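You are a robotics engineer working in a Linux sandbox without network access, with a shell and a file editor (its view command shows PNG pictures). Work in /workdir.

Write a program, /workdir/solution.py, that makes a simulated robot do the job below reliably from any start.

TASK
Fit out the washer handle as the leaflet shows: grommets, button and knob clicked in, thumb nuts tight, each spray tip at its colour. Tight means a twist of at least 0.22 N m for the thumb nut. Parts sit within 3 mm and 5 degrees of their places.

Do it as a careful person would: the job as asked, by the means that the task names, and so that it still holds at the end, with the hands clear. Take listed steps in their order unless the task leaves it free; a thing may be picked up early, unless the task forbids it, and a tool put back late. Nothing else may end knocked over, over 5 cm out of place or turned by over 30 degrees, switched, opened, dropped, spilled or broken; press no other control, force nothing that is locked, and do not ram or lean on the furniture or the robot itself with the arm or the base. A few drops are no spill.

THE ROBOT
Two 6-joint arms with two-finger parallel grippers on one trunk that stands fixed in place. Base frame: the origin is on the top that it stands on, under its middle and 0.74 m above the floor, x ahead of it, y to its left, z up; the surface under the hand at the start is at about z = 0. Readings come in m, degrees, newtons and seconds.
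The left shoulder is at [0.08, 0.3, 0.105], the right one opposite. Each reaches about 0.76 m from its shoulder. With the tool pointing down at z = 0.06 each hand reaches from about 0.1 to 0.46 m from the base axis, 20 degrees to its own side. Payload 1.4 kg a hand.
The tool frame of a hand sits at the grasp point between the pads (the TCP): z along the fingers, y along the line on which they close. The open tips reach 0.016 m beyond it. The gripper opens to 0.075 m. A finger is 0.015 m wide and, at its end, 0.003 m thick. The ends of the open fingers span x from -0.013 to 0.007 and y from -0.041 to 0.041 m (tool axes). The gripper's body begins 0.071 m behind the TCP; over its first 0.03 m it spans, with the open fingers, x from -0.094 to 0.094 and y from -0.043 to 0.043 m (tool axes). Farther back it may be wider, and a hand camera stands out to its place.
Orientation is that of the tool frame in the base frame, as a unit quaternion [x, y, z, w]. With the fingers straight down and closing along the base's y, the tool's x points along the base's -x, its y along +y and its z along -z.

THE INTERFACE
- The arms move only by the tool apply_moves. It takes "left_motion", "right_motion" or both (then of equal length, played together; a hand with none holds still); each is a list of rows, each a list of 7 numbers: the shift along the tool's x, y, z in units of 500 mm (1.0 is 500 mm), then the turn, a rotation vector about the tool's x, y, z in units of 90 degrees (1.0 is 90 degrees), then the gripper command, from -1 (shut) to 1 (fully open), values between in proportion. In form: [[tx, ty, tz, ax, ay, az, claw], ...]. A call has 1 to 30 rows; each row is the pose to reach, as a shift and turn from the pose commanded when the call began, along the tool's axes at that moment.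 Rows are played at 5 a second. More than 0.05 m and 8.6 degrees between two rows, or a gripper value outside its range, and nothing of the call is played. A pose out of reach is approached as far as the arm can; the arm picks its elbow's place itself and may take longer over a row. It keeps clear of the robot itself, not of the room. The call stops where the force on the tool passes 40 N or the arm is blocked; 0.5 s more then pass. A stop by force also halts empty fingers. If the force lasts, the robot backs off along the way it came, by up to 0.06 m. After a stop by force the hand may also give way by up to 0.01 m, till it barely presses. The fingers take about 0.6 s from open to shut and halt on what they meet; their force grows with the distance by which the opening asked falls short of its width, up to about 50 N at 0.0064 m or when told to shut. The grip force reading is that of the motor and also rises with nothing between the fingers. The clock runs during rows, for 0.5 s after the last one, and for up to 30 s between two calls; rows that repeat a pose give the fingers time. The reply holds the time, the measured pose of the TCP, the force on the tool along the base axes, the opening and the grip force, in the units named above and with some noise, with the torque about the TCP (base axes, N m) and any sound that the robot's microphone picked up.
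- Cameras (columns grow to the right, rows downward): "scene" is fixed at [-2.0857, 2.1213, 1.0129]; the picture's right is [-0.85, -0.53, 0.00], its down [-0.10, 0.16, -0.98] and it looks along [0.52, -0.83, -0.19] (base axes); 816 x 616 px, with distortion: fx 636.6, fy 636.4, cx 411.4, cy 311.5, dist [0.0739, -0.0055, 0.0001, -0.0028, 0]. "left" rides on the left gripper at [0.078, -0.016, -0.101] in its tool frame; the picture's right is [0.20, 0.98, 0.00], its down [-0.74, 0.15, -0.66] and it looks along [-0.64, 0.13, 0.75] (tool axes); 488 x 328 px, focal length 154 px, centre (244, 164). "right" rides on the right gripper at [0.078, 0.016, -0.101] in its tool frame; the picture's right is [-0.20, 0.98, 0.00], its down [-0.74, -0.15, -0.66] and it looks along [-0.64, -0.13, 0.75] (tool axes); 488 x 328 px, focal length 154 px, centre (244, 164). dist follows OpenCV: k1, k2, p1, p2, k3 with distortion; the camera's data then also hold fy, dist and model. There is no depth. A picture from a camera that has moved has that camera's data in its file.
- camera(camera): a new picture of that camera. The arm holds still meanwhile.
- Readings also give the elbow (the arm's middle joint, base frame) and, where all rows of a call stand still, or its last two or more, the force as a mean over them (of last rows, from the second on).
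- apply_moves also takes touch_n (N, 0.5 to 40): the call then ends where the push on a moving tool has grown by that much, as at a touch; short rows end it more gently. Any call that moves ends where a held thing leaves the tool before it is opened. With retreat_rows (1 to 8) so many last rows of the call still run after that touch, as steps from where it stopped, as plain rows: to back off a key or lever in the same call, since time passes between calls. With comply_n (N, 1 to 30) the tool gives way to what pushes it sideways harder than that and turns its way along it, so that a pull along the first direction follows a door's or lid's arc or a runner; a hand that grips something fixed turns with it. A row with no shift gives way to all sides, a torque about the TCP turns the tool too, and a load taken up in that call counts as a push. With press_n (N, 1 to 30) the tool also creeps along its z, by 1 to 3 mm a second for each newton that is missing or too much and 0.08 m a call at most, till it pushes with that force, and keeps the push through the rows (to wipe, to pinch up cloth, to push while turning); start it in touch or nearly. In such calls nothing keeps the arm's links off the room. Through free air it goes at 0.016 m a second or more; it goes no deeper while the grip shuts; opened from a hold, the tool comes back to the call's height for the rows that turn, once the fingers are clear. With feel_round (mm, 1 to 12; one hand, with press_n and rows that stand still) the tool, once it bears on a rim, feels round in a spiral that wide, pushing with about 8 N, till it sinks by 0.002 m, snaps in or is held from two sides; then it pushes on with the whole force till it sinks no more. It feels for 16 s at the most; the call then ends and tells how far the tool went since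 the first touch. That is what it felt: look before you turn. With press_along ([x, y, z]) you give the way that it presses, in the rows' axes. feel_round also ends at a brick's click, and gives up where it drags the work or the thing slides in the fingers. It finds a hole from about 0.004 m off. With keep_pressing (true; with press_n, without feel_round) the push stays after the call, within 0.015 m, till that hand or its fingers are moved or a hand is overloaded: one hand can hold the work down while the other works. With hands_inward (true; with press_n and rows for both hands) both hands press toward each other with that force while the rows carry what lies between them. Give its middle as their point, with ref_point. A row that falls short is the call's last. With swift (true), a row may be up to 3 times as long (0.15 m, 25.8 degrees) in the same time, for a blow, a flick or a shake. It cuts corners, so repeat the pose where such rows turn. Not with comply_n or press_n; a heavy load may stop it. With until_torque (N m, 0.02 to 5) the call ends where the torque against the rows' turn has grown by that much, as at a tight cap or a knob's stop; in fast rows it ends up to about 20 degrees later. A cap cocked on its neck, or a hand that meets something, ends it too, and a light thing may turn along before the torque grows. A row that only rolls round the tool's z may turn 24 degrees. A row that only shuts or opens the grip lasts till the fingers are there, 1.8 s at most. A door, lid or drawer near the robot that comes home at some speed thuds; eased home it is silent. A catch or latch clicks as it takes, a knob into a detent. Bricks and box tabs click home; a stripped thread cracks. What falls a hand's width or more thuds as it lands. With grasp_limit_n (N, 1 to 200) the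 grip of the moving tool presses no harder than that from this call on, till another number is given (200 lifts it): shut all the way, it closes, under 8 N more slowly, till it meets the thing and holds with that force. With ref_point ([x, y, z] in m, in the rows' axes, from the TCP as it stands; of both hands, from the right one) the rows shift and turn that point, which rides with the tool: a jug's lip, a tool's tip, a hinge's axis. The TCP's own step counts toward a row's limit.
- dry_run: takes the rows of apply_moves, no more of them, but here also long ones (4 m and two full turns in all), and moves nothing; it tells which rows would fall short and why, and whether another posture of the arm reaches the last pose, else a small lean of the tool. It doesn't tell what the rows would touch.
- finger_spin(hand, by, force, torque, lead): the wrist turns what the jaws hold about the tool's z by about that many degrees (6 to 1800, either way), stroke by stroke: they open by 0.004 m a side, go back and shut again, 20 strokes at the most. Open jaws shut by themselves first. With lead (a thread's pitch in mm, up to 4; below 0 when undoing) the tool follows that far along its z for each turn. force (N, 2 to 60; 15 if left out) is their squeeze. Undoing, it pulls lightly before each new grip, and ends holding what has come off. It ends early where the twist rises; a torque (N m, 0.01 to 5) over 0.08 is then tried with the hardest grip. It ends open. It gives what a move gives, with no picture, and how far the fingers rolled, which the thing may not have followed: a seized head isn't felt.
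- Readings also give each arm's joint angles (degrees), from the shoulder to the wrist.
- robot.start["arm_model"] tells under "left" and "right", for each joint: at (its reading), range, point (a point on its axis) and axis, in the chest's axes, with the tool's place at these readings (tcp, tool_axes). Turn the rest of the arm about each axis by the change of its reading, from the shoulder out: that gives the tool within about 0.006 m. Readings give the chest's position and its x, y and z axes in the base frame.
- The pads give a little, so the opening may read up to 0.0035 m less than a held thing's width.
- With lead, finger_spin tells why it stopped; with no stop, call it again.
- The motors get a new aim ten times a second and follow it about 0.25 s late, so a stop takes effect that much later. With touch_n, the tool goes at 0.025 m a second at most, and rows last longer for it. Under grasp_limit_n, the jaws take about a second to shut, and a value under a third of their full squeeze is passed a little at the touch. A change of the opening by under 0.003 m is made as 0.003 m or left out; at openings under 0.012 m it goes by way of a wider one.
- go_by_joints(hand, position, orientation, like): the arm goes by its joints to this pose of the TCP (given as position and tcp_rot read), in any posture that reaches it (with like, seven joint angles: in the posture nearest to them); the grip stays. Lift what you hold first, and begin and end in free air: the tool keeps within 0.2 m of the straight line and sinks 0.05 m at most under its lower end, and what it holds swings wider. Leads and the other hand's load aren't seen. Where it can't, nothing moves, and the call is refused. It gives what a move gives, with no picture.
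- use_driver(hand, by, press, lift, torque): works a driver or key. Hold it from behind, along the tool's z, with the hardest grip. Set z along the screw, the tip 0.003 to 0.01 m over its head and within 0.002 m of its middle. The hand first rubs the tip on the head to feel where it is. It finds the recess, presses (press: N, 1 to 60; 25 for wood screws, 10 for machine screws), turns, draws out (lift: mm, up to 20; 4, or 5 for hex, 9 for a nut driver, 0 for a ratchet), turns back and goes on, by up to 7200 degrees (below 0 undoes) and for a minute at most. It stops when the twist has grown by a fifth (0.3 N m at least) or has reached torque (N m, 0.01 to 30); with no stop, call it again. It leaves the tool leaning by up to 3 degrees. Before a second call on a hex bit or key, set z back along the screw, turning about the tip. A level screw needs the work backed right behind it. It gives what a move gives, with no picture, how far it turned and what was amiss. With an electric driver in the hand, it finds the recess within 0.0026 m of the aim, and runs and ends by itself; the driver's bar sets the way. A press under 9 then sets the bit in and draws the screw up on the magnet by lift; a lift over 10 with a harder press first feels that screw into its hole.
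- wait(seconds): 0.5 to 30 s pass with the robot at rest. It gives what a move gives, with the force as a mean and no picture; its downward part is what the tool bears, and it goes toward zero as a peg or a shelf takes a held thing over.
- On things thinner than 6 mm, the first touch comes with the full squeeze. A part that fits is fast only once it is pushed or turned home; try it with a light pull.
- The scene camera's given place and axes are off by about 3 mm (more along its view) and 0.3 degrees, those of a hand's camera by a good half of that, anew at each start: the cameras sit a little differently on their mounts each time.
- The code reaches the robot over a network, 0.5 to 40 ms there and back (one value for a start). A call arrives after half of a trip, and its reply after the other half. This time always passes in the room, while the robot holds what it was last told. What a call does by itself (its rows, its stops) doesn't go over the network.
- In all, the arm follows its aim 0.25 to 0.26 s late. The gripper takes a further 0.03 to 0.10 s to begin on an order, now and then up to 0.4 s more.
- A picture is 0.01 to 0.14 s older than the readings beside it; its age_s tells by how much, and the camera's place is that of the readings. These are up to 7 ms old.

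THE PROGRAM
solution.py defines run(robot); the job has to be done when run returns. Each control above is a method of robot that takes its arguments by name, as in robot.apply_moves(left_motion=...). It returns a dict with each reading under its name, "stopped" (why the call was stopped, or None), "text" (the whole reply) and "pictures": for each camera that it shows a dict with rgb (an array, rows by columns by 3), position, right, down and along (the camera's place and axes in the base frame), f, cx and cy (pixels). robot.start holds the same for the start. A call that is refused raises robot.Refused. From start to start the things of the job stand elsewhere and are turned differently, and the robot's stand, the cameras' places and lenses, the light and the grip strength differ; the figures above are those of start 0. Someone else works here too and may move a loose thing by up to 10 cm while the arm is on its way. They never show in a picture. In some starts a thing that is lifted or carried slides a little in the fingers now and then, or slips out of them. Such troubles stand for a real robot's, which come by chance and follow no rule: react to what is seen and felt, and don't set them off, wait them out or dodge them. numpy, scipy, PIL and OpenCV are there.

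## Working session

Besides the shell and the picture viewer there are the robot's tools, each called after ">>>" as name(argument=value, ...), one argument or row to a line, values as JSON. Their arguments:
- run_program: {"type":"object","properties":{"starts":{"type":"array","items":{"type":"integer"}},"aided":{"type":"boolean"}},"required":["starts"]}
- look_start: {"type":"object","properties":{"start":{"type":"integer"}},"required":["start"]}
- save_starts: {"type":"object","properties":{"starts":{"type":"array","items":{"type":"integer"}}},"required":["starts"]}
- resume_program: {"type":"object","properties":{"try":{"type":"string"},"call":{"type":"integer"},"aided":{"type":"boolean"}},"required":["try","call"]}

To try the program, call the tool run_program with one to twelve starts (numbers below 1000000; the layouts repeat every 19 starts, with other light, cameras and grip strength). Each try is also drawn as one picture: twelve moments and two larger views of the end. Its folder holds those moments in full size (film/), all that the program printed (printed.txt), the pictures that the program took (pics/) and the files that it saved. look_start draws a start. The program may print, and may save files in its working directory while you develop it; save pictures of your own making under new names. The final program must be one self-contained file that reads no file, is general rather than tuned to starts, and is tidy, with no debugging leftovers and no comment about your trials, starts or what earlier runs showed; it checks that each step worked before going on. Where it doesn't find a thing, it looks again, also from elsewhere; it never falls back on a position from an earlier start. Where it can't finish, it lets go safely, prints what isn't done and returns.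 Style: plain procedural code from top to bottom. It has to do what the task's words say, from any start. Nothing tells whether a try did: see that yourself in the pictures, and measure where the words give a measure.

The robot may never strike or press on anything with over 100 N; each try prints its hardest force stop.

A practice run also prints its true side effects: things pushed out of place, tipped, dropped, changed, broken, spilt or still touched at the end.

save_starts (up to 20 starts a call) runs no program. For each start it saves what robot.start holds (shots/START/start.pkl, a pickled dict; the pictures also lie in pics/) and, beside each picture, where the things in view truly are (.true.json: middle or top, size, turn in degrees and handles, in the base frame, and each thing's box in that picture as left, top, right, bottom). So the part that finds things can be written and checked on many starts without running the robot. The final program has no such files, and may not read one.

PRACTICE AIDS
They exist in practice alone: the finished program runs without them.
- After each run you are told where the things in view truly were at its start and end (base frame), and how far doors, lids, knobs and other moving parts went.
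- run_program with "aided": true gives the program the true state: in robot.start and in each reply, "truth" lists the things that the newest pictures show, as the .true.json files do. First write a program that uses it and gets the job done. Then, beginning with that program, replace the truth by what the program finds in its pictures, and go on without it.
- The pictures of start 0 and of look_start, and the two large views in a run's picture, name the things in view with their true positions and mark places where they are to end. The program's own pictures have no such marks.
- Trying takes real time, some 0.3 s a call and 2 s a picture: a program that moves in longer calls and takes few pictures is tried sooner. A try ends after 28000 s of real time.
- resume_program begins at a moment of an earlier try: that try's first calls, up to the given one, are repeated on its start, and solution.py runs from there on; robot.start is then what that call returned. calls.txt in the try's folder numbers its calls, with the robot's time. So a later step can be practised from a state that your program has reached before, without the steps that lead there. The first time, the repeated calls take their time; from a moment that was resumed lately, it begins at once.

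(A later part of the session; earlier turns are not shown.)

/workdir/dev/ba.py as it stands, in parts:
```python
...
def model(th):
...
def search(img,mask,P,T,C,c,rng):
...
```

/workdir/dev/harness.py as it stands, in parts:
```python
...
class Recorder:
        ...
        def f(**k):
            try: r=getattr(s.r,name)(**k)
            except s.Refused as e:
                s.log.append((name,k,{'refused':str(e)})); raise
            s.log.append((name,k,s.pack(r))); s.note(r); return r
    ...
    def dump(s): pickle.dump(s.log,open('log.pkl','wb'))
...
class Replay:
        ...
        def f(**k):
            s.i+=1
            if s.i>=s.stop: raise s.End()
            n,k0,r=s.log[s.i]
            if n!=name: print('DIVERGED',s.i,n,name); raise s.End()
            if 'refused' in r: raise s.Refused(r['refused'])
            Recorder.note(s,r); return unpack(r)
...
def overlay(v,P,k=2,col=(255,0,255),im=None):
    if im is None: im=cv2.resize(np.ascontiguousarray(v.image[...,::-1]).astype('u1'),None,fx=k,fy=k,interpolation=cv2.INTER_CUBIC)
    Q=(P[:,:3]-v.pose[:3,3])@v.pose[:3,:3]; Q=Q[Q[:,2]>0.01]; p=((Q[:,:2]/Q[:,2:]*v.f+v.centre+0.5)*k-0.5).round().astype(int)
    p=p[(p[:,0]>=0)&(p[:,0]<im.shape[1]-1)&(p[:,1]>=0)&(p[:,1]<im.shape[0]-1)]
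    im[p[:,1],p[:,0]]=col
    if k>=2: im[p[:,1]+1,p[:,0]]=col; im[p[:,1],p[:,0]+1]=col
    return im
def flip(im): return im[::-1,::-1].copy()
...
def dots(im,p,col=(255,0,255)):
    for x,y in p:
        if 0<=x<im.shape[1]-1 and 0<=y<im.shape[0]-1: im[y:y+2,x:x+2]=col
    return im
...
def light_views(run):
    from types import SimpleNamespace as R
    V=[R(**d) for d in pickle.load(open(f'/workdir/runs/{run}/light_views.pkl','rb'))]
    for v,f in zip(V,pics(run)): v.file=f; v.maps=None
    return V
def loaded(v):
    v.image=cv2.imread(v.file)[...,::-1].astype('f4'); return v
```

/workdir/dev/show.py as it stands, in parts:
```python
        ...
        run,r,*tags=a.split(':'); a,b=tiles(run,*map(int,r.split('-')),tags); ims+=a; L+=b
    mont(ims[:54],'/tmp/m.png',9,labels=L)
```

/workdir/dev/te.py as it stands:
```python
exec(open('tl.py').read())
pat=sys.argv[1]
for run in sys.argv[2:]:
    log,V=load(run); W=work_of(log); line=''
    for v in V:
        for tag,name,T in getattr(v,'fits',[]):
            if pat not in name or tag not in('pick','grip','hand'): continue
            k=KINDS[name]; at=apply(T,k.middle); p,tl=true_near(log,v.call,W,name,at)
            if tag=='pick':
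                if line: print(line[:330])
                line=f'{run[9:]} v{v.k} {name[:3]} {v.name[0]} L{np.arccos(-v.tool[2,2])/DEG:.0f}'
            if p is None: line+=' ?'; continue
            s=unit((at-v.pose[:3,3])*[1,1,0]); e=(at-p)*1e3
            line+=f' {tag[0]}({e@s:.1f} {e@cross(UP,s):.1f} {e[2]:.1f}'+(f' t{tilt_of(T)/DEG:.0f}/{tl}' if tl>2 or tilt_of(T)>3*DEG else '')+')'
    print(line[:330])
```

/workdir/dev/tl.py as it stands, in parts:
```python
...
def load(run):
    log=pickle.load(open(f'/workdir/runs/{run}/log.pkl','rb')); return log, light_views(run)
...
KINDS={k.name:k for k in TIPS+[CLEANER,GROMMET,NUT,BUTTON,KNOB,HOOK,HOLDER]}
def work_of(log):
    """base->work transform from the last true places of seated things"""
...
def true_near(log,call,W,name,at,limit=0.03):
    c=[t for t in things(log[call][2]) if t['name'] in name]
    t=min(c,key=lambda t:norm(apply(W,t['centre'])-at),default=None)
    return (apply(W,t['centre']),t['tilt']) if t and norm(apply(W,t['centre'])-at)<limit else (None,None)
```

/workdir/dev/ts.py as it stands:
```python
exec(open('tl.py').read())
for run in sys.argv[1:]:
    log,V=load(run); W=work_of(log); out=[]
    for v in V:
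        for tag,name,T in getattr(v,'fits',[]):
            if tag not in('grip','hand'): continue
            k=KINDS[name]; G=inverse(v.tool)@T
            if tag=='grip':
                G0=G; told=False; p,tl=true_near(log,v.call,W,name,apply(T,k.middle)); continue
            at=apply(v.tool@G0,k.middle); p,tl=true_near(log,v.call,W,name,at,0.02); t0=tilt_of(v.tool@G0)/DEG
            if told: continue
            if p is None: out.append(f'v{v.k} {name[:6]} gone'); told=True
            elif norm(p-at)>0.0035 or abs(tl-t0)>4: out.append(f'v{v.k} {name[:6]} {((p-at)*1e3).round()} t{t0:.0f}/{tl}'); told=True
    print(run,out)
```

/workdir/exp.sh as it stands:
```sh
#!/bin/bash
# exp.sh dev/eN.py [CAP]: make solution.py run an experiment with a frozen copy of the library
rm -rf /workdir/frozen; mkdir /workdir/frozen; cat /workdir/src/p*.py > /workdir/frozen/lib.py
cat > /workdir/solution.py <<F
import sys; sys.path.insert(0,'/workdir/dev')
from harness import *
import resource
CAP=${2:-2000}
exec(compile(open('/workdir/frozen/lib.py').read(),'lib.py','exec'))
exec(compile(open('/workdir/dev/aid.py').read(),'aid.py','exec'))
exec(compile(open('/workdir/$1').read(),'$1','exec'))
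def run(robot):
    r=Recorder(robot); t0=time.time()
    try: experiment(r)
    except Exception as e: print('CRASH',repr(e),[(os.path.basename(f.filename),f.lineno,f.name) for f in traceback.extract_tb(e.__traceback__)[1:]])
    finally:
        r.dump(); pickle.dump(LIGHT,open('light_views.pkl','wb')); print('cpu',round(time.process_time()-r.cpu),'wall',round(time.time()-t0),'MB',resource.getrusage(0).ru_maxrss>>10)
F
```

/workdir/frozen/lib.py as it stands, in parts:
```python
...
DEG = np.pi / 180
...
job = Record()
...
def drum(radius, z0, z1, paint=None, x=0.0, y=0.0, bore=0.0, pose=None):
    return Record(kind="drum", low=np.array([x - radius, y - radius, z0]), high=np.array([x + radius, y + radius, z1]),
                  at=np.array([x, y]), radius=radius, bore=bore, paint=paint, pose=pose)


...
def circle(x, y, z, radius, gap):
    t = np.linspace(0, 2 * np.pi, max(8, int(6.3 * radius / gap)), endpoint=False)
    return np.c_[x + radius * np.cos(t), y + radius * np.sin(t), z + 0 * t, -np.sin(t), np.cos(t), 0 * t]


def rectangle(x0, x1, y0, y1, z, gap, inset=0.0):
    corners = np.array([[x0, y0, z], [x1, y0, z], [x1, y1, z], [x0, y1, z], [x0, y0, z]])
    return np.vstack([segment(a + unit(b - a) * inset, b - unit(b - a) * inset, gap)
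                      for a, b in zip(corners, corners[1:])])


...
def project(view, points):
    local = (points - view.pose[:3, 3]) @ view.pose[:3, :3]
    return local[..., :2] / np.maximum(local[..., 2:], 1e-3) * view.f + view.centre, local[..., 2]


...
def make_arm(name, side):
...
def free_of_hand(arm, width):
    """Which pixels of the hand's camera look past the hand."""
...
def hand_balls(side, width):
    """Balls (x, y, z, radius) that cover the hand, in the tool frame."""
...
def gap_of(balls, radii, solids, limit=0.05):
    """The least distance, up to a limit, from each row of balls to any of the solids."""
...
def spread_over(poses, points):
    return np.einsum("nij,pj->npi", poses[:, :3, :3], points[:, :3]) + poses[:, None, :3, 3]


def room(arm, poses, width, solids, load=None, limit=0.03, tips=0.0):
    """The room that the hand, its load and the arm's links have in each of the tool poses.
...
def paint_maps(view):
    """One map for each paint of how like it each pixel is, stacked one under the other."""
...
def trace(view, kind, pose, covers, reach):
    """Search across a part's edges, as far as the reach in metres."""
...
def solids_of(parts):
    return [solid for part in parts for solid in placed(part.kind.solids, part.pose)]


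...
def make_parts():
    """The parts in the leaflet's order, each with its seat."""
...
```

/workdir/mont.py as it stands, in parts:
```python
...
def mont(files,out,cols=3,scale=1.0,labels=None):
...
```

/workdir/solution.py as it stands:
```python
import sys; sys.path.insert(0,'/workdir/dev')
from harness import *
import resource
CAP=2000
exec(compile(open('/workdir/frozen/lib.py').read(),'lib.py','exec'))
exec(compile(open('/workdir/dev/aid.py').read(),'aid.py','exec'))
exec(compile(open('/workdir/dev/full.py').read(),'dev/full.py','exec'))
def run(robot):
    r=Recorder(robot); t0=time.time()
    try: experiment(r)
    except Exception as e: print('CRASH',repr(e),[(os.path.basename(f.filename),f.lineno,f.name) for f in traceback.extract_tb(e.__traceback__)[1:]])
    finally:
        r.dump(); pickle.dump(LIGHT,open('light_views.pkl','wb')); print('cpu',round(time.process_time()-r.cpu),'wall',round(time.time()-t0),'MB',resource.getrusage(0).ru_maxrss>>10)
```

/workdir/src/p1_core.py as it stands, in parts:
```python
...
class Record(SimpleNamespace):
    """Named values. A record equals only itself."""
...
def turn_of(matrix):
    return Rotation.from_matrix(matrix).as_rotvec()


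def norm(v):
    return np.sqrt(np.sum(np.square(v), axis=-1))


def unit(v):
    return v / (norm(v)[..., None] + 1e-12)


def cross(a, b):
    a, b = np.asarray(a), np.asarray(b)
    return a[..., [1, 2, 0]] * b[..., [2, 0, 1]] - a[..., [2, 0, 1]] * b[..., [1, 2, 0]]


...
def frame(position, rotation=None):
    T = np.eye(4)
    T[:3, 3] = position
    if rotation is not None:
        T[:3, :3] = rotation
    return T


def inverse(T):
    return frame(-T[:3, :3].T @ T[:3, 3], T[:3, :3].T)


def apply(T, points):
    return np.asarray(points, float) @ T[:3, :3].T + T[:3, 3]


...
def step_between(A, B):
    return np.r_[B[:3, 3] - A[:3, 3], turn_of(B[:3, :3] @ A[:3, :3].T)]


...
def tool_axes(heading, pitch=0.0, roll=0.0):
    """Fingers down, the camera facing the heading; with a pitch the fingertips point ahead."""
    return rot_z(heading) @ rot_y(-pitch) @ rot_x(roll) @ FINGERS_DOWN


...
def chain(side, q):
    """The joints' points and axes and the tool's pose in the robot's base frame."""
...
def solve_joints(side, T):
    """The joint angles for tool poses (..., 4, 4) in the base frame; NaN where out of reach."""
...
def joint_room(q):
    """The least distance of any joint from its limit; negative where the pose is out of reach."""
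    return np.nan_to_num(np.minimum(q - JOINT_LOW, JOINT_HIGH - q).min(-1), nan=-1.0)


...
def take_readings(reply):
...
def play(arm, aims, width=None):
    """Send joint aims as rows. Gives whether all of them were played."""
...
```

```bash
cd /workdir/dev && cat >> tl.py <<'E'
def note(*a,**k): pass
job.left,job.right=job.arms=make_arm('left',1),make_arm('right',-1); job.unexplored=[]; job.picture_size=(328,488)
def revive(v):
    loaded(v); arm=job.arms[v.name=='right']; job.focal=v.f; arm.white=v.white; arm.model[MOUNT]=step_between(arm.mount,v.mount)
    v.arm=arm; v.free=free_of_hand(arm,v.width); v.maps=None
    v.known=[Record(kind=KINDS[n],pose=T) for n,T in v.parts if T is not None]; v.covers=solids_of(v.known)
    return v
def patch(v,c,radius,img=None,n=170):
    p,d=project(v,c); r=max(int((radius*1.25+0.012)*v.f/d),12); x,y=np.rint(p).astype(int); s=n/(2*r)
    M=np.array([[-s,0,n/2+s*x],[0,-s,n/2+s*y]],float); im=cv2.warpAffine(v.image if img is None else img,M,(n,n),flags=cv2.INTER_CUBIC)
    if img is None: im=(255*(np.clip(im[...,::-1],0,255)/255)**0.65)
    else: im=np.dstack([im]*3)
    return im.astype('u1').copy(),lambda P:(P@M[:,:2].T+M[:,2]-0.5).round().astype(int)
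def merit_tile(v,k,T,covers):
    im,pix=patch(v,apply(T,k.middle),k.radius); f=trace(v,k,T,covers,0.001)
    if f:
        for p,m in zip(pix(f.pixels),f.merit): dots(im,[p],(0,255,0) if m>0.4 else (0,200,255) if m>0.1 else (0,0,255))
    return im
E
cat > tm.py <<'E'
exec(open('tl.py').read())
ims=[];L=[]
for a in sys.argv[1:]:
    run,ks=a.split(':'); V=light_views(run)
    for k in map(int,ks.split(',')):
        v=revive(V[k]); tag,name,T=v.fits[0]; kind=KINDS[name]; c=apply(T,kind.middle)
        ims+=[merit_tile(v,kind,T,FIXTURE+(v.covers if tag in('hand',) else [])),patch(v,c,kind.radius,np.split(paint_maps(v),len(PAINTS))[kind.paint])[0]]; L+=[f'{run[9:]}:{k} {tag}','']
        p=np.rint(project(v,c)[0]).astype(int); print(run,k,name,v.white,v.image[p[1]-1:p[1]+2,p[0]-1:p[0]+2].mean((0,1)).round())
mont(ims,'/tmp/m.png',8,labels=L)
E
python tm.py 019_start11:130,131,157,158,160,78,80 019_start2:222,223,224,202,203,27,72 019_start13:155,156,51 019_start17:148,149,150
```

```text
019_start11 130 yellow spray tip [134.1709 138.5293 135.8291] [46. 38.  7.]
019_start11 131 yellow spray tip [134.1709 138.5293 135.8291] [62. 53. 10.]
019_start11 157 yellow spray tip [134.1709 138.5293 135.8291] [24. 26. 22.]
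019_start11 158 yellow spray tip [134.1709 138.5293 135.8291] [244. 239. 212.]
019_start11 160 yellow spray tip [134.1709 138.5293 135.8291] [246. 239. 212.]
019_start11 78 stop button [130.8857 137.877  119.3047] [142.  64.  59.]
019_start11 80 stop button [130.8857 137.877  119.3047] [113.  67.  64.]
019_start2 222 green spray tip [142.896  144.3071 129.9268] [129. 176. 127.]
019_start2 223 green spray tip [142.896  144.3071 129.9268] [150. 190. 145.]
019_start2 224 green spray tip [142.896  144.3071 129.9268] [121. 166. 119.]
019_start2 202 yellow spray tip [142.896  144.3071 129.9268] [70. 58.  9.]
019_start2 203 yellow spray tip [142.896  144.3071 129.9268] [65. 52.  7.]
019_start2 27 grommet [156.5684 167.1289 159.1787] [52. 55. 53.]
019_start2 72 grommet [156.5684 167.1289 159.1787] [40. 45. 43.]
019_start13 155 red spray tip [183.6523 185.75   171.0938] [84. 23. 16.]
019_start13 156 red spray tip [183.6523 185.75   171.0938] [89. 23. 18.]
019_start13 51 grommet [183.6523 185.75   171.0938] [41. 42. 40.]
019_start17 148 yellow spray tip [145.6533 145.7852 130.2656] [83. 67. 12.]
019_start17 149 yellow spray tip [145.6533 145.7852 130.2656] [77. 64. 11.]
019_start17 150 yellow spray tip [145.6533 145.7852 130.2656] [85. 70. 12.]
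```

View /tmp/m.png

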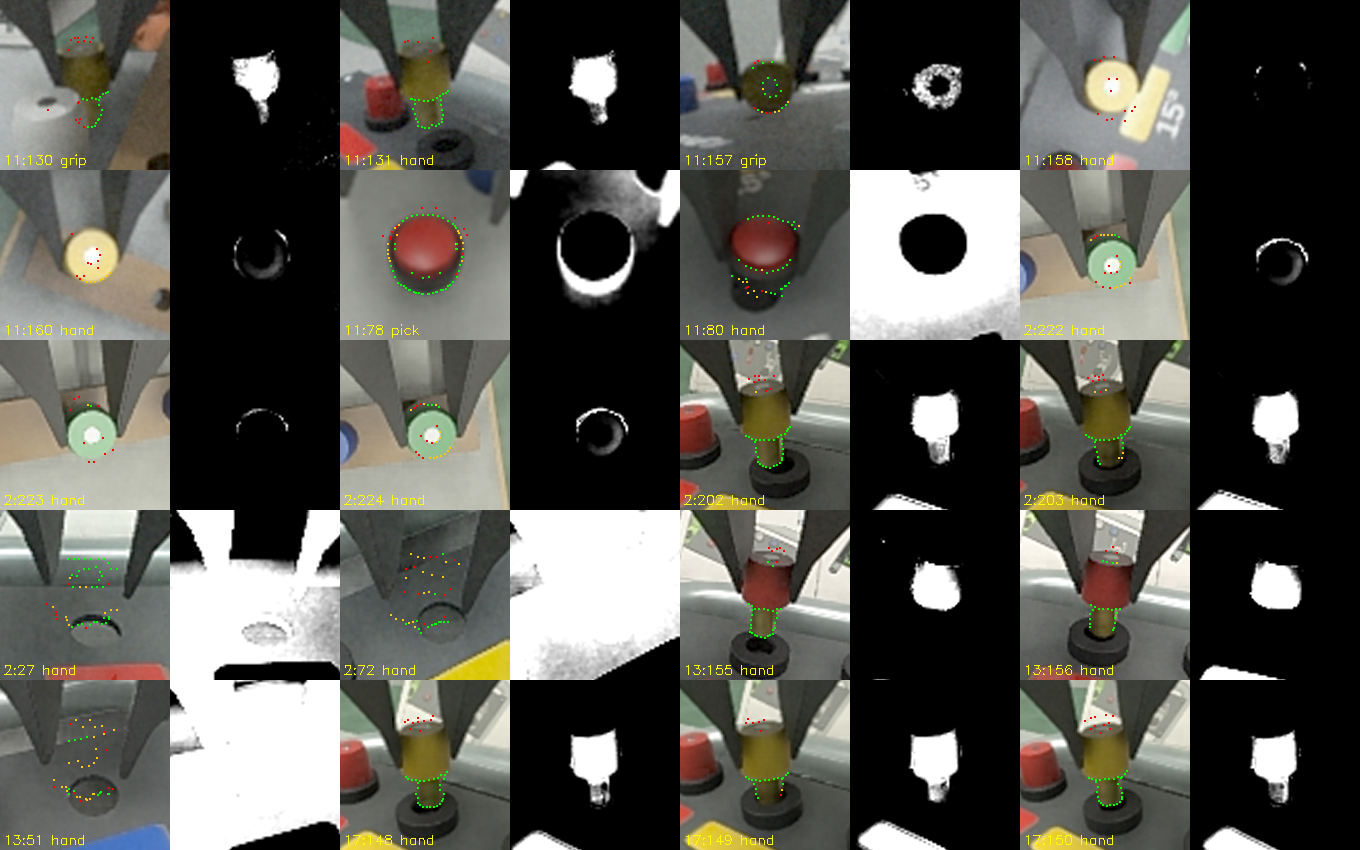

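```bash
cd /workdir
cat > dev/e9.py <<'E'
def experiment(robot):
    picture = robot.start["pictures"]["left"]
    job.robot, job.heard = robot, []
    job.left, job.right = job.arms = make_arm("left", 1), make_arm("right", -1)
    take_readings(robot.start); arm=job.right; arm.aim=arm.q
    play(arm,[solve_joints(-1,frame([0.25,-0.3,0.12],tool_axes(0)))]*2,0.032)
    R=[]; first=True
    for y,z in ((-0.296,0.035),(-0.2,0.02),(-0.296,0.02),(-0.39,0.02)):
      for heading in (-90,-60,-30,0,30,60,90):
        for pitch,roll in ((-30,0),(-15,0),(0,0),(15,0),(0,15),(0,-15)):
            xs=np.arange(0.175,0.06,-0.004); P=[frame([x,y,z],tool_axes(heading*DEG,pitch*DEG,roll*DEG)) for x in xs]
            S=inverse(chain(-1,arm.aim)[2]); rows=[np.r_[(S@T)[:3,3]/0.5,turn_of((S@T)[:3,:3])/(np.pi/2),arm.claw].tolist() for T in P]
            r=robot.r.dry_run(right_motion=rows); R.append((y,z,heading,pitch,roll,xs,r['text']))
            if first: print(r['text'][:900],list(r.keys())); first=False
    pickle.dump(R,open('dry.pkl','wb'))
LIGHT=[]
E
./exp.sh dev/e9.py
```

```text
(no output)
```

>>> run_program(
  starts=[17],
  aided=true,
)

```text
start 17: the program ran to its end; ended at 5 s after 170 calls; force stops 0; side effects: none; picture: runs/020_start17/film.png
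truly, at the start (base frame, m): washer handle middle [0.339, 0.09, 0.037], turned -90.0 degrees; spray tip middle [0.332, -0.293, 0.023], turned -179.0 degrees; spray tip middle [0.423, -0.279, 0.029], turned -74.0 degrees; spray tip middle [0.376, -0.293, 0.029], turned -41.0 degrees; hose hook middle [0.202, 0.484, 0.04], turned -95.0 degrees; gun holder middle [0.437, 0.411, 0.038], turned -30.0 degrees; grommet middle [0.361, -0.219, 0.02], turned -80.0 degrees; grommet middle [0.387, -0.162, 0.02], turned 75.0 degrees; grommet middle [0.455, -0.17, 0.02], turned -90.0 degrees; thumb nut middle [0.19, 0.372, 0.021], turned -29.0 degrees; thumb nut middle [0.29, 0.43, 0.021], turned -90.0 degrees; stop button middle [0.34, 0.44, 0.024], turned -55.0 degrees; soap knob middle [0.4, 0.509, 0.021], turned -159.0 degrees; orange t-shirt middle [0.616, -0.284, 0.046], its own corners (two of the hem, then the upper outer ends) [[0.518, -0.241, 0.002], [0.55, -0.26, 0.001], [0.52, -0.324, 0.03], [0.52, -0.309, 0.004]], the middle of its top edge [0.675, -0.305, 0.079], 12% lying open; handle board middle [0.335, 0.09, 0.016], turned -90.0 degrees; handle panel leaflet middle [0.617, 0.105, 0.133], turned -90.0 degrees
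truly, at the end (base frame, m): washer handle middle [0.339, 0.09, 0.037], turned -90.0 degrees; spray tip middle [0.332, -0.293, 0.023], turned -179.0 degrees; spray tip middle [0.139, -0.296, 0.017], turned -21.0 degrees; spray tip middle [0.376, -0.293, 0.029], turned -41.0 degrees; spray tip middle [0.26, -0.25, 0.033], turned -90.0 degrees; hose hook middle [0.202, 0.484, 0.04], turned -95.0 degrees; gun holder middle [0.437, 0.411, 0.038], turned -30.0 degrees; tip cleaner middle [0.282, -0.205, 0.033], turned 84.0 degrees; grommet middle [0.275, -0.17, 0.02], turned -90.0 degrees; grommet middle [0.361, -0.219, 0.02], turned -80.0 degrees; grommet middle [0.387, -0.162, 0.02], turned 75.0 degrees; grommet middle [0.455, -0.17, 0.02], turned -90.0 degrees; thumb nut middle [0.19, 0.372, 0.021], turned -29.0 degrees; thumb nut middle [0.29, 0.43, 0.021], turned -90.0 degrees; stop button middle [0.34, 0.44, 0.024], turned -55.0 degrees; soap knob middle [0.4, 0.509, 0.021], turned -159.0 degrees
right hand would fall short: row 6, 7, 8, 9, 10, 11, 12, 13, 14, 15, 16, 17, 18, 19, 20, 21, 22, 23, 24, 25, 26, 27, 28, 29 (row 6: the arm would meet the robot's body; short by 0.007 m and 0.0 degrees; no clear posture reaches the last pose from here) ['stopped', 'text', 'right hand would fall short', 'truth', 'pictures']
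cpu 1 wall 121 MB 89
```

```bash
cd /workdir/dev && cat > tdry.py <<'E'
exec(open('tl.py').read())
R=pickle.load(open('../runs/020_start17/dry.pkl','rb')); arm=job.right; arm.model[:]=0
rows={}
for y,z,h,p,r,xs,text in R:
    m=re.search(r'\(row (\d+): ([^;)]*)',text); k=int(m.group(1))-1 if m else len(xs); why=m.group(2)[:30] if m else ''
    P=np.array([frame([x,y,z],tool_axes(h*DEG,p*DEG,r*DEG)) for x in xs]); q=solve_joints(-1,P)
    hand=hand_balls(-1,0.032); balls=spread_over(P,hand)
    feet=gap_of(balls,hand[:,3],ARM_FEET)
    g=room(arm,P,0.032,[drum(0.05,0,0.1,x=0.06,y=-0.3)]); mine=np.flatnonzero((g<0)|(joint_room(q)<0)); mine=mine[0] if len(mine) else len(xs)
    rows.setdefault((y,z,h),[]).append('%3d/%3d%s%s'%(179-4*k,179-4*mine,'b' if 'body' in why else ' ' if not why else 'j','(%2d)'%round(feet[max(k-1,0)]*1e3) ))
for k,v in rows.items(): print(k,' '.join(v))
E
python tdry.py
```

```text
(-0.296, 0.035, -90) 159/167j(-4) 167/171j( 9) 171/175j(24) 171/175j(23) 179/179j(15) 155/155j(15)
(-0.296, 0.035, -60) 139/143j(-3) 151/155j( 9) 167/171j(21) 175/179j(23) 179/179j(17) 151/155j(10)
(-0.296, 0.035, -30) 123/167j(-17) 131/171j(-6) 147/151j( 9) 167/171j(22) 179/179j(29) 139/147j( 3)
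(-0.296, 0.035, 0) 155/179j(23) 179/179j(46) 179/179j(49) 179/179j(33) 179/179j(49) 179/179j(48)
(-0.296, 0.035, 30) 163/179j(23) 179/179j(38) 179/179j(36) 179/179j(28) 179/179j(39) 179/179j(29)
(-0.296, 0.035, 60) 159/179j(17) 159/179j(16) 163/167j(17) 175/179j(23) 151/155j(10) 179/179j(17)
(-0.296, 0.035, 90) 155/167j(-7) 163/171j( 5) 167/175j(20) 171/175j(23) 151/155j(11) 179/179j(15)
(-0.2, 0.02, -90) 155/167j(-9) 163/171j( 5) 163/175j(10) 179/179j(19) 179/179j( 6) 147/155j( 7)
(-0.2, 0.02, -60) 127/143j(-14) 131/147j(-10) 131/147j(-11) 135/159j(-14) 151/163j(-7) 119/143j(-21)
(-0.2, 0.02, -30) 115/143j(-20) 119/139j(-17) 127/139j(-11) 135/151j(-10) 139/147j(-7) 119/139j(-16)
(-0.2, 0.02, 0) 103/135j(-20) 107/131j(-18) 111/127j(-15) 123/139j(-9) 115/127j(-11) 111/127j(-15)
(-0.2, 0.02, 30)  95/143j(-20)  95/179j(-20)  99/179j(-17) 179/179j(18) 179/179j(39) 103/139j(-15)
(-0.2, 0.02, 60)  99/155j(-19) 155/179j( 9) 179/179j(23) 179/179j(15) 167/179j(26) 179/179j( 9)
(-0.2, 0.02, 90) 115/163j(-24) 143/167j(-4) 147/167j( 0) 151/155j( 0) 119/143j(-20) 179/179j( 6)
(-0.296, 0.02, -90) 159/167j(-5) 167/171j( 9) 171/175j(18) 171/175j(16) 179/179j( 6) 151/155j(11)
(-0.296, 0.02, -60) 127/143j(-14) 151/155j( 6) 163/167j(11) 175/179j(15) 175/179j( 9) 151/151j(10)
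(-0.296, 0.02, -30) 127/167j(-11) 135/175j(-2) 147/159j( 6) 179/171j(18) 179/179j(25) 139/147j( 3)
(-0.296, 0.02, 0) 159/179j(27) 179/179j(46) 179/179j(46) 179/179j(18) 179/179j(43) 179/179j(33)
(-0.296, 0.02, 30) 167/179j(27) 179/179j(38) 179/179j(33) 179/179j(18) 179/179j(39) 179/179j(25)
(-0.296, 0.02, 60) 167/179j(25) 159/179j(13) 159/167j( 8) 171/179j(12) 151/151j(10) 179/179j( 9)
(-0.296, 0.02, 90) 151/167j(-13) 159/171j( 1) 163/175j(10) 167/175j(13) 151/155j(11) 179/179j( 6)
(-0.39, 0.02, -90) 119/151j(-22) 127/155j(-15) 135/151j(-11) 135/155j(-12) 147/163j(-7) 123/143j(-16)
(-0.39, 0.02, -60) 107/155j(-26) 135/167j(-8) 155/179j( 4) 171/179j(12) 179/179j( 9) 135/159j(-6)
(-0.39, 0.02, -30) 119/167j(-16) 167/179j(30) 179/179j(33) 179/179j(18) 179/179j(27) 179/179j(34)
(-0.39, 0.02, 0) 115/175j(-14) 107/179j(-18) 179/179j(46) 179/179j(18) 111/127j(-15) 179/179j(33)
(-0.39, 0.02, 30) 115/143j(-20) 119/139j(-17) 127/139j(-11) 135/151j(-10) 119/139j(-16) 139/151j(-7)
(-0.39, 0.02, 60) 123/143j(-17) 131/147j(-10) 135/147j(-11) 135/159j(-14) 123/143j(-17) 155/163j(-5)
(-0.39, 0.02, 90) 155/167j(-9) 171/171j(13) 171/175j(18) 179/179j(19) 151/155j(11) 179/179j( 6)
```

```bash
cd /workdir/dev && python - <<'E'
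exec(open('tl.py').read())
R=pickle.load(open('../runs/020_start17/dry.pkl','rb'))
import collections
C=collections.Counter(re.sub(r'[\d.]+','N',re.search(r'\(row (\d+): ([^;)]*)',t[-1]).group(2)) for t in R if '(row' in t[-1]); print(C)
for t in R[18:24]: print(t[:5],re.sub(r'(\d+, )+','',t[-1])[:260])
V=light_views('019_start17'); foot=np.array([0.06-0.315,-0.3-0.09,0.02]); c=[]
for v in V:
    if not hasattr(v,'pose'): continue
    p,d=project(v,foot)
    if d>0.05 and 60<p[0]<430 and 30<p[1]<170: c.append((d,v.k))
print(sorted(c)[:8]); ims=[]
base=frame([-0.315,-0.09,0])
for d,k in sorted(c)[:8:2]:
    v=loaded(V[k]); v.image=255*(v.image/255)**0.6
    P=apply(base,np.vstack([rectangle(0.002,0.118,-0.42,-0.18,0,0.004),circle(0.06,-0.3,0.0,0.05,0.004)])[:,:3]); ims.append(flip(overlay(v,P,1.5 and 2))[::1][100:,100:-100])
mont(ims,'/tmp/m.png',2)
E
```

```text
Counter({"the arm would meet the robot's body": 164, 'joint N at its end (N is at the shoulder': 4})
(-0.296, 0.035, 0, -30, 0) right hand would fall short: row 29 (row 7: the arm would meet the robot's body; short by 0.005 m and 0.0 degrees; no clear posture reaches the last pose from here)
(-0.296, 0.035, 0, -15, 0) right hand would fall short: row 29 (row 1: the arm would meet the robot's body; short by 0.013 m and 2.0 degrees; no clear posture reaches the last pose from here)
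(-0.296, 0.035, 0, 0, 0) right hand would fall short: row 29 (row 1: the arm would meet the robot's body; short by 0.04 m and 0.0 degrees; no clear posture reaches the last pose from here)
(-0.296, 0.035, 0, 15, 0) right hand would fall short: row 29 (row 1: the arm would meet the robot's body; short by 0.054 m and 7.0 degrees; no clear posture reaches the last pose from here)
(-0.296, 0.035, 0, 0, 15) right hand would fall short: row 29 (row 1: the arm would meet the robot's body; short by 0.044 m and 6.0 degrees; no clear posture reaches the last pose from here)
(-0.296, 0.035, 0, 0, -15) right hand would fall short: row 29 (row 1: the arm would meet the robot's body; short by 0.025 m and 3.0 degrees; no clear posture reaches the last pose from here)
[(array(0.109), 51), (array(0.1457), 235), (array(0.1528), 19), (array(0.1648), 258), (array(0.1655), 260), (array(0.1694), 254), (array(0.1713), 261), (array(0.175), 215)]
```

View /tmp/m.png

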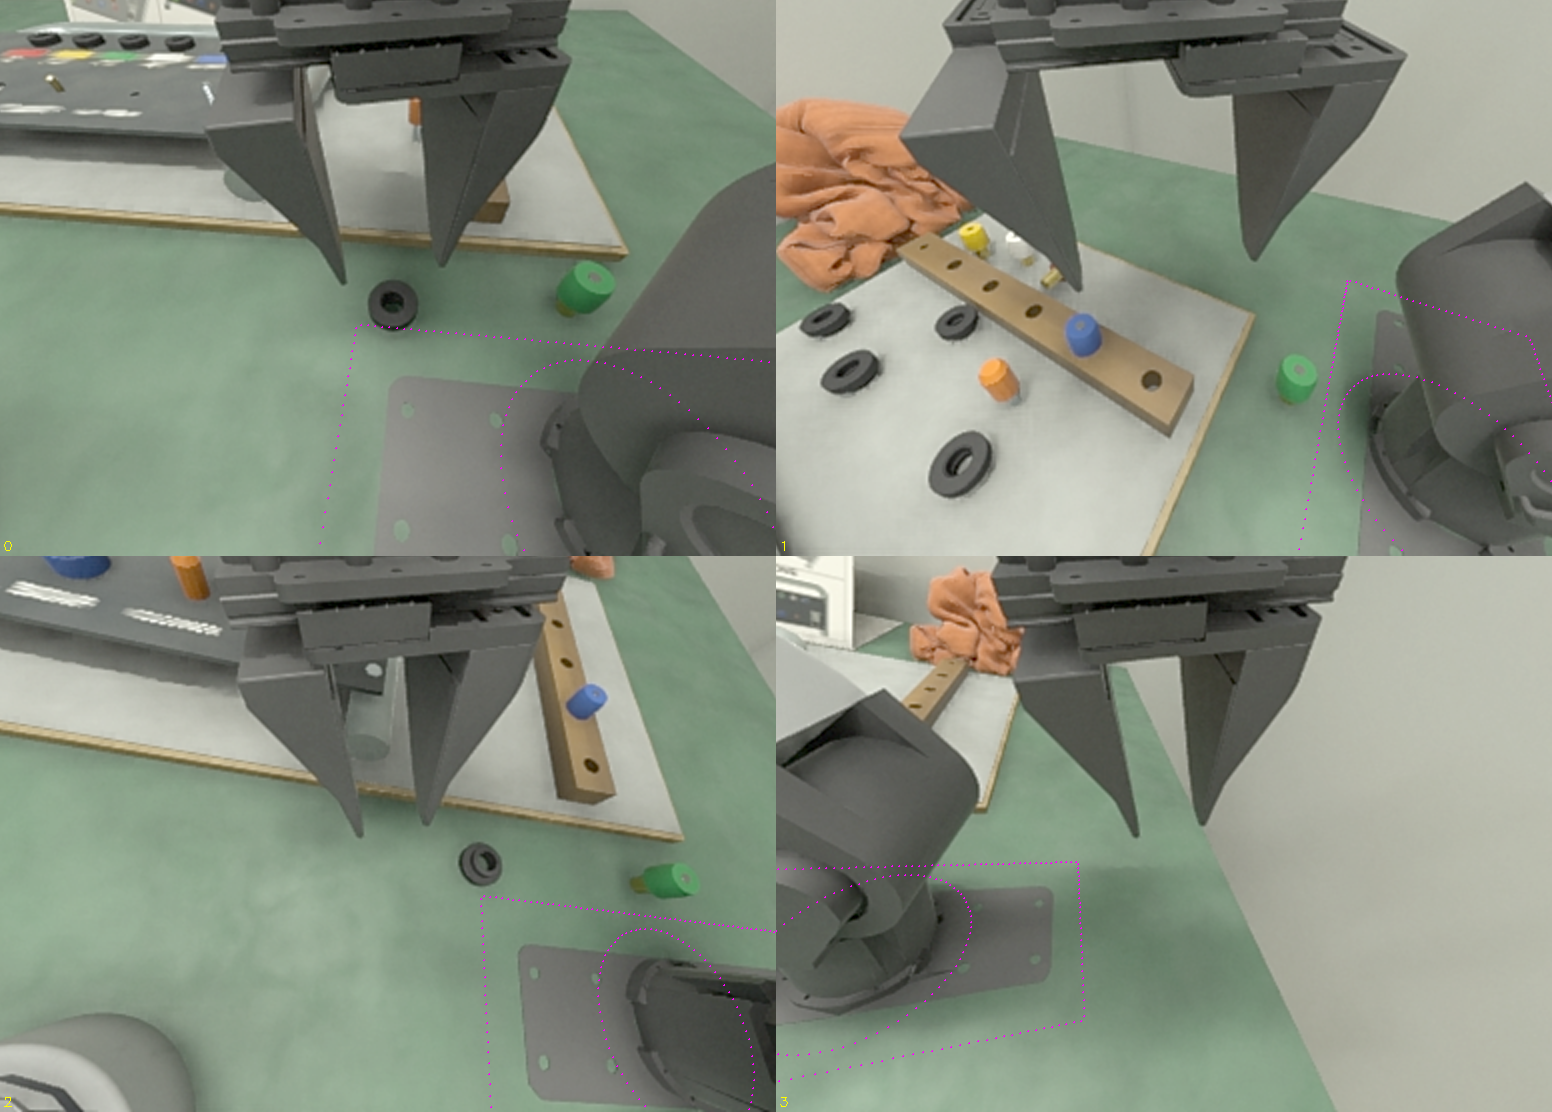

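```bash
cd /workdir/dev && cat > tdry2.py <<'E'
exec(open('tl.py').read())
R=pickle.load(open('../runs/020_start17/dry.pkl','rb')); hand=hand_balls(-1,0.032); D=[]
for y,z,h,p,r,xs,text in R:
    m=re.search(r'\(row (\d+): ([^;)]*)',text)
    if 'body' not in m.group(2): continue
    k=int(m.group(1))-1; P=np.array([frame([x,y,z],tool_axes(h*DEG,p*DEG,r*DEG)) for x in xs]); q=solve_joints(-1,P); q=np.nan_to_num(q)
    balls=spread_over(P,hand); out=np.c_[np.cos(q[:,0]),np.sin(q[:,0]),0*q[:,0]]; sh=[0.06,-0.3,0.105]+0.02*out; up=(np.sin(q[:,1:2])*out+np.cos(q[:,1:2])*UP)[:,None]
    al=np.clip(np.sum((balls-sh[:,None])*up,-1),0,UPPER_ARM); d=norm(balls-sh[:,None]-al[...,None]*up)-hand[:,3]
    D.append((k,balls,d,al,(y,z,h,p,r)))
n=len(hand); fing=np.arange(n)<n-23
print('boundary: upper-arm distance / along / which ball ; foot radial, low')
for k,b,d,al,key in D:
    if k>0:
        j=d[k-1].argmin(); rad=norm(b[k-1,:,:2]-[0.06,-0.3])-hand[:,3]; low=b[k-1,:,2]<0.075
        print('%d/%d/%s r%d'%(d[k-1,j]*1e3,al[k-1,j]*1e3,'f' if fing[j] else n-j,rad[low].min()*1e3),end='; ')
E
python tdry2.py
```

```text
boundary: upper-arm distance / along / which ball ; foot radial, low
46/0/13 r64; 46/0/13 r74; 46/0/13 r82; 47/0/13 r79; 52/0/f r72; 48/0/f r55; 46/0/f r66; 49/0/f r78; 47/0/13 r75; 46/0/f r67; 27/54/8 r41; 37/44/8 r52; 47/0/f r68; 47/0/13 r76; 44/0/f r62; 17/80/7 r81; 21/76/9 r82; 29/73/9 r75; 40/37/10 r75; 46/0/20 r75; 47/0/11 r76; 47/0/f r68; 46/0/20 r62; 44/0/11 r73; 43/0/11 r78; 46/0/11 r77; 48/0/f r68; 40/0/5 r49; 45/0/19 r57; 45/0/19 r75; 51/0/13 r65; 50/0/16 r71; 46/0/16 r71; 53/0/16 r79; 46/0/16 r77; 57/0/16 r77; 63/0/13 r75; 57/0/13 r76; 56/0/13 r80; 58/0/13 r84; 49/0/13 r75; 72/0/13 r92; 76/0/f r85; 65/0/f r79; 55/0/13 r74; 50/0/13 r73; 47/0/13 r67; 71/0/f r88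; 58/43/8 r82; 58/21/8 r85; 62/2/8 r80; 72/0/f r89; 28/68/7 r91; 38/45/7 r123; 25/23/9 r133; 27/64/9 r92; 31/41/9 r109; 34/0/10 r103; 47/0/2 r94; 29/5/10 r99; 49/0/13 r60; 47/0/13 r67; 46/0/13 r71; 47/0/13 r71; 47/0/13 r68; 46/0/f r43; 49/0/f r62; 47/0/13 r65; 47/0/13 r70; 47/0/13 r68; 50/0/f r66; 29/39/8 r45; 38/41/2 r56; 47/0/13 r66; 44/0/f r62; 19/66/7 r85; 23/63/9 r85; 33/59/9 r83; 40/22/10 r73; 45/0/20 r63; 43/0/11 r66; 50/0/20 r67; 47/0/20 r55; 42/0/11 r59; 39/0/11 r63; 42/0/11 r67; 47/0/11 r67; 51/67/7 r85; 56/21/8 r92; 66/0/8 r89; 54/0/13 r78; 55/20/2 r89; 72/0/8 r91; 21/67/7 r87; 22/44/7 r104; 29/0/8 r117; 43/0/2 r113; 30/0/8 r107; 24/63/9 r86; 36/46/7 r126; 33/59/9 r81; 48/22/10 r72; 62/0/20 r79; 57/0/11 r68; 50/0/11 r68; 49/0/11 r71; 50/0/11 r75; 64/0/11 r83; 43/0/11 r67; 43/0/11 r59; 46/0/14 r67; 44/0/14 r70; 46/0/14 r75; 54/0/14 r76; 45/0/14 r76; 40/0/6 r50; 52/0/17 r65; 46/0/17 r71; 47/0/17 r73; 
```

```bash
cd /workdir/dev && cat >> tdry2.py <<'E'
print()
def score(r,feet,cam=0.0):
    e=[]
    for k,b,d,al,key in D:
        c=np.zeros(n); c[-10:-6]=cam; c[-2:]=cam
        bad=np.flatnonzero(((d+c).min(1)<r)|(gap_of(b,hand[:,3],feet)<0)); mine=bad[0] if len(bad) else len(d)
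        e.append((k-mine)*4)
    return np.array(e)
best=[]
for r,cam,m,z,m2,z2 in itertools.product((0.047,),(0.008,),(0.008,0.014),(0.008,0.016,0.024),(0.06,0.08,0.1),(0.03,0.045,0.06)):
    feet=[box(0.024-m,0.096+m,-0.4-m,-0.2+m,0,z),box(0.024-m,0.096+m,-0.3-m2,-0.3+m2,0,z2),drum(0.052,0,0.1,x=0.06,y=-0.3)]
    e=score(r,feet,cam); best.append((np.maximum(e,0).sum()+3*np.maximum(-e,0).sum(),(r,cam,m,z,m2,z2),(e<0).sum(),(e>4).sum()))
for b in sorted(best)[:5]: print(b)
for feet in ([box(0.012,0.108,-0.412,-0.188,0,0.015),drum(0.052,0,0.1,x=0.06,y=-0.3)],[box(0.012,0.108,-0.412,-0.188,0,0.03),drum(0.052,0,0.1,x=0.06,y=-0.3)]):
  e=score(0.047,feet); print(np.maximum(e,0).sum(),(e<0).sum(),[(D[i][-1],int(e[i])) for i in np.flatnonzero(e<-4)])
E
python tdry2.py | tail -7 | cut -c1-1500
```

```text
(np.int64(1060), (0.047, 0.008, 0.008, 0.008, 0.1, 0.06), np.int64(5), np.int64(50))
(np.int64(1076), (0.047, 0.008, 0.008, 0.016, 0.1, 0.06), np.int64(5), np.int64(50))
(np.int64(1076), (0.047, 0.008, 0.008, 0.024, 0.1, 0.06), np.int64(5), np.int64(50))
(np.int64(1088), (0.047, 0.008, 0.008, 0.008, 0.1, 0.045), np.int64(11), np.int64(45))
(np.int64(1108), (0.047, 0.008, 0.008, 0.016, 0.1, 0.045), np.int64(11), np.int64(45))
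1344 10 [((-0.2, 0.02, -30, 15, 0), -8), ((-0.296, 0.02, -30, 15, 0), -12), ((-0.39, 0.02, -90, 0, 15), -8)]
1352 9 [((-0.2, 0.02, -30, 15, 0), -8), ((-0.296, 0.02, -30, 15, 0), -12), ((-0.39, 0.02, -90, 0, 15), -8)]
```

```bash
cd /workdir/dev && cat > tc.py <<'E'
exec(open('tl.py').read())
seats=make_parts(); rows=[]
for run in sys.argv[2:]:
    log,V=load(run); W=work_of(log)
    for i,v in enumerate(V):
        for tag,name,T in getattr(v,'fits',[]):
            if tag!='hand' or sys.argv[1] not in name: continue
            a,b=log[v.call-2][2],log[v.call-1][2]; key=v.name+'_position'
            if key not in a or key not in b or a[key][2]-b[key][2]<0.0035 or a[key][2]-b[key][2]>0.024: continue
            k=KINDS[name]; at=apply(T,k.middle); p=min([s for s in seats if s.kind is k],key=lambda s:norm(s.seat[:3,3]-at))
            p0,_=true_near(log,v.call-2,W,name,at,0.03); p1,tl=true_near(log,v.call-1,W,name,at,0.03)
            if p0 is None or p1 is None or norm((p0-p.seat[:3,3])[:2])>0.01: continue
            zt=p.seat[2,3]+{'spr':0.016,'gro':0.007,'tip':0.0177}[sys.argv[1][:3]]+k.middle[2]
            sh=apply(W,[0.08,0.3*(1 if v.name=='left' else -1),0.105]); u=unit((p0-sh)*[1,1,0]); r=(p0-sh)@u
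            c=p0+u*(p0[2]-zt)*(zt-k.middle[2]-0.105)/r-p.seat[:3,3]; e=p1-p.seat[:3,3]; w=cross(UP,u)
            rows.append((c@u*1e3,c@w*1e3,(p1[2]-zt)*1e3,e@u*1e3,e@w*1e3,np.arccos(-v.tool[2,2])/DEG,(p0[2]-zt)*1e3))
R=np.array(rows); ok=R[:,2]<-4
print('in ',ok.sum(),R[ok].mean(0).round(1),R[ok].std(0).round(1)); print('out',(~ok).sum(),R[~ok].mean(0).round(1),R[~ok].std(0).round(1))
print(' '.join('%s(%.1f %.1f>%.1f %.1f z%.0f L%.0f)'%('IN' if r[2]<-4 else '',r[0],r[1],r[3],r[4],r[2],r[5]) for r in R if np.hypot(r[0],r[1])<1.6 or r[2]<-4))
E
python tc.py spray 019_start{2,4,6,13,17}
```

```text
in  24 [  0.2  -0.2 -10.9  -0.   -0.1  24.9   6.1] [ 0.7  0.5  2.7  0.2  0.3 12.6  1.7]
out 84 [ 2.1 -0.9 -0.8  2.4 -0.8 32.   6.3] [1.7 0.8 0.8 1.8 0.8 9.5 1.9]
IN(0.8 -0.6>0.0 -0.3 z-7 L39) (1.1 -0.7>1.6 -0.7 z-1 L31) IN(0.7 -0.7>0.2 -0.5 z-13 L30) (-0.3 0.4>0.7 0.4 z-1 L42) (-0.1 0.4>0.7 0.4 z-2 L41) (0.7 -0.5>0.4 -1.0 z-2 L43) (-0.3 1.2>0.1 1.2 z-1 L42) IN(-1.1 0.6>-0.1 -0.2 z-12 L41) IN(1.1 -0.9>-0.1 -0.1 z-13 L15) IN(0.7 -0.3>0.1 -0.3 z-13 L7) (0.9 -0.6>1.2 -0.8 z-1 L39) IN(-1.1 -0.0>0.0 -0.0 z-11 L40) (-0.2 -0.9>0.5 -0.9 z-2 L39) IN(-0.5 -0.1>-0.0 -0.1 z-7 L39) IN(-0.1 0.5>0.1 -0.0 z-12 L14) (-0.9 -0.1>-0.0 -0.1 z-2 L25) IN(1.0 -0.3>-0.0 -0.1 z-13 L23) IN(-0.8 -0.1>0.0 -0.1 z-8 L15) (0.3 -1.1>0.8 -1.1 z-2 L40) (1.0 -0.6>2.1 -1.4 z-1 L40) (0.5 -0.4>0.3 0.2 z-2 L51) (0.8 -0.4>0.3 0.2 z-2 L50) (0.8 -0.4>1.2 0.5 z-2 L51) IN(0.6 0.5>0.3 0.2 z-13 L48) (1.3 -0.8>-0.9 -0.2 z-2 L32) (1.2 -0.8>1.8 -0.8 z-1 L32) IN(0.8 0.1>-0.1 0.3 z-10 L29) IN(-0.4 0.0>0.1 0.0 z-11 L15) (1.3 -0.3>1.0 -1.0 z-1 L16) IN(0.1 -1.0>0.3 -0.2 z-13 L15) (0.6 -1.1>-0.8 -0.5 z-2 L9) IN(0.6 -1.1>-0.1 0.3 z-12 L8) (1.4 -0.3>1.9 -0.3 z-0 L31) IN(0.5 -0.3>-0.1 -0.4 z-4 L23) (-0.3 -0.2>1.0 -0.2 z-1 L31) (1.1 -1.0>1.2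 -1.2 z-1 L30) IN(0.0 -0.2>0.0 -0.4 z-11 L32) IN(-0.8 -0.3>0.2 -0.3 z-12 L14) IN(0.1 0.2>-0.2 -0.3 z-11 L30) (0.7 -0.4>0.4 -0.2 z-2 L16) IN(0.7 0.4>-0.1 0.7 z-13 L13) IN(0.2 -0.5>-0.9 -0.2 z-10 L49) (0.5 -1.4>1.2 -1.4 z-1 L32) (1.3 -0.9>2.0 -0.9 z-1 L32) (0.7 -0.0>1.4 -0.0 z-3 L32) (1.3 -0.9>2.0 -0.9 z-1 L32) IN(0.6 -0.0>0.1 0.2 z-11 L31) IN(0.7 -0.1>0.2 0.0 z-4 L15) IN(0.7 -0.1>0.2 0.0 z-13 L13)
```

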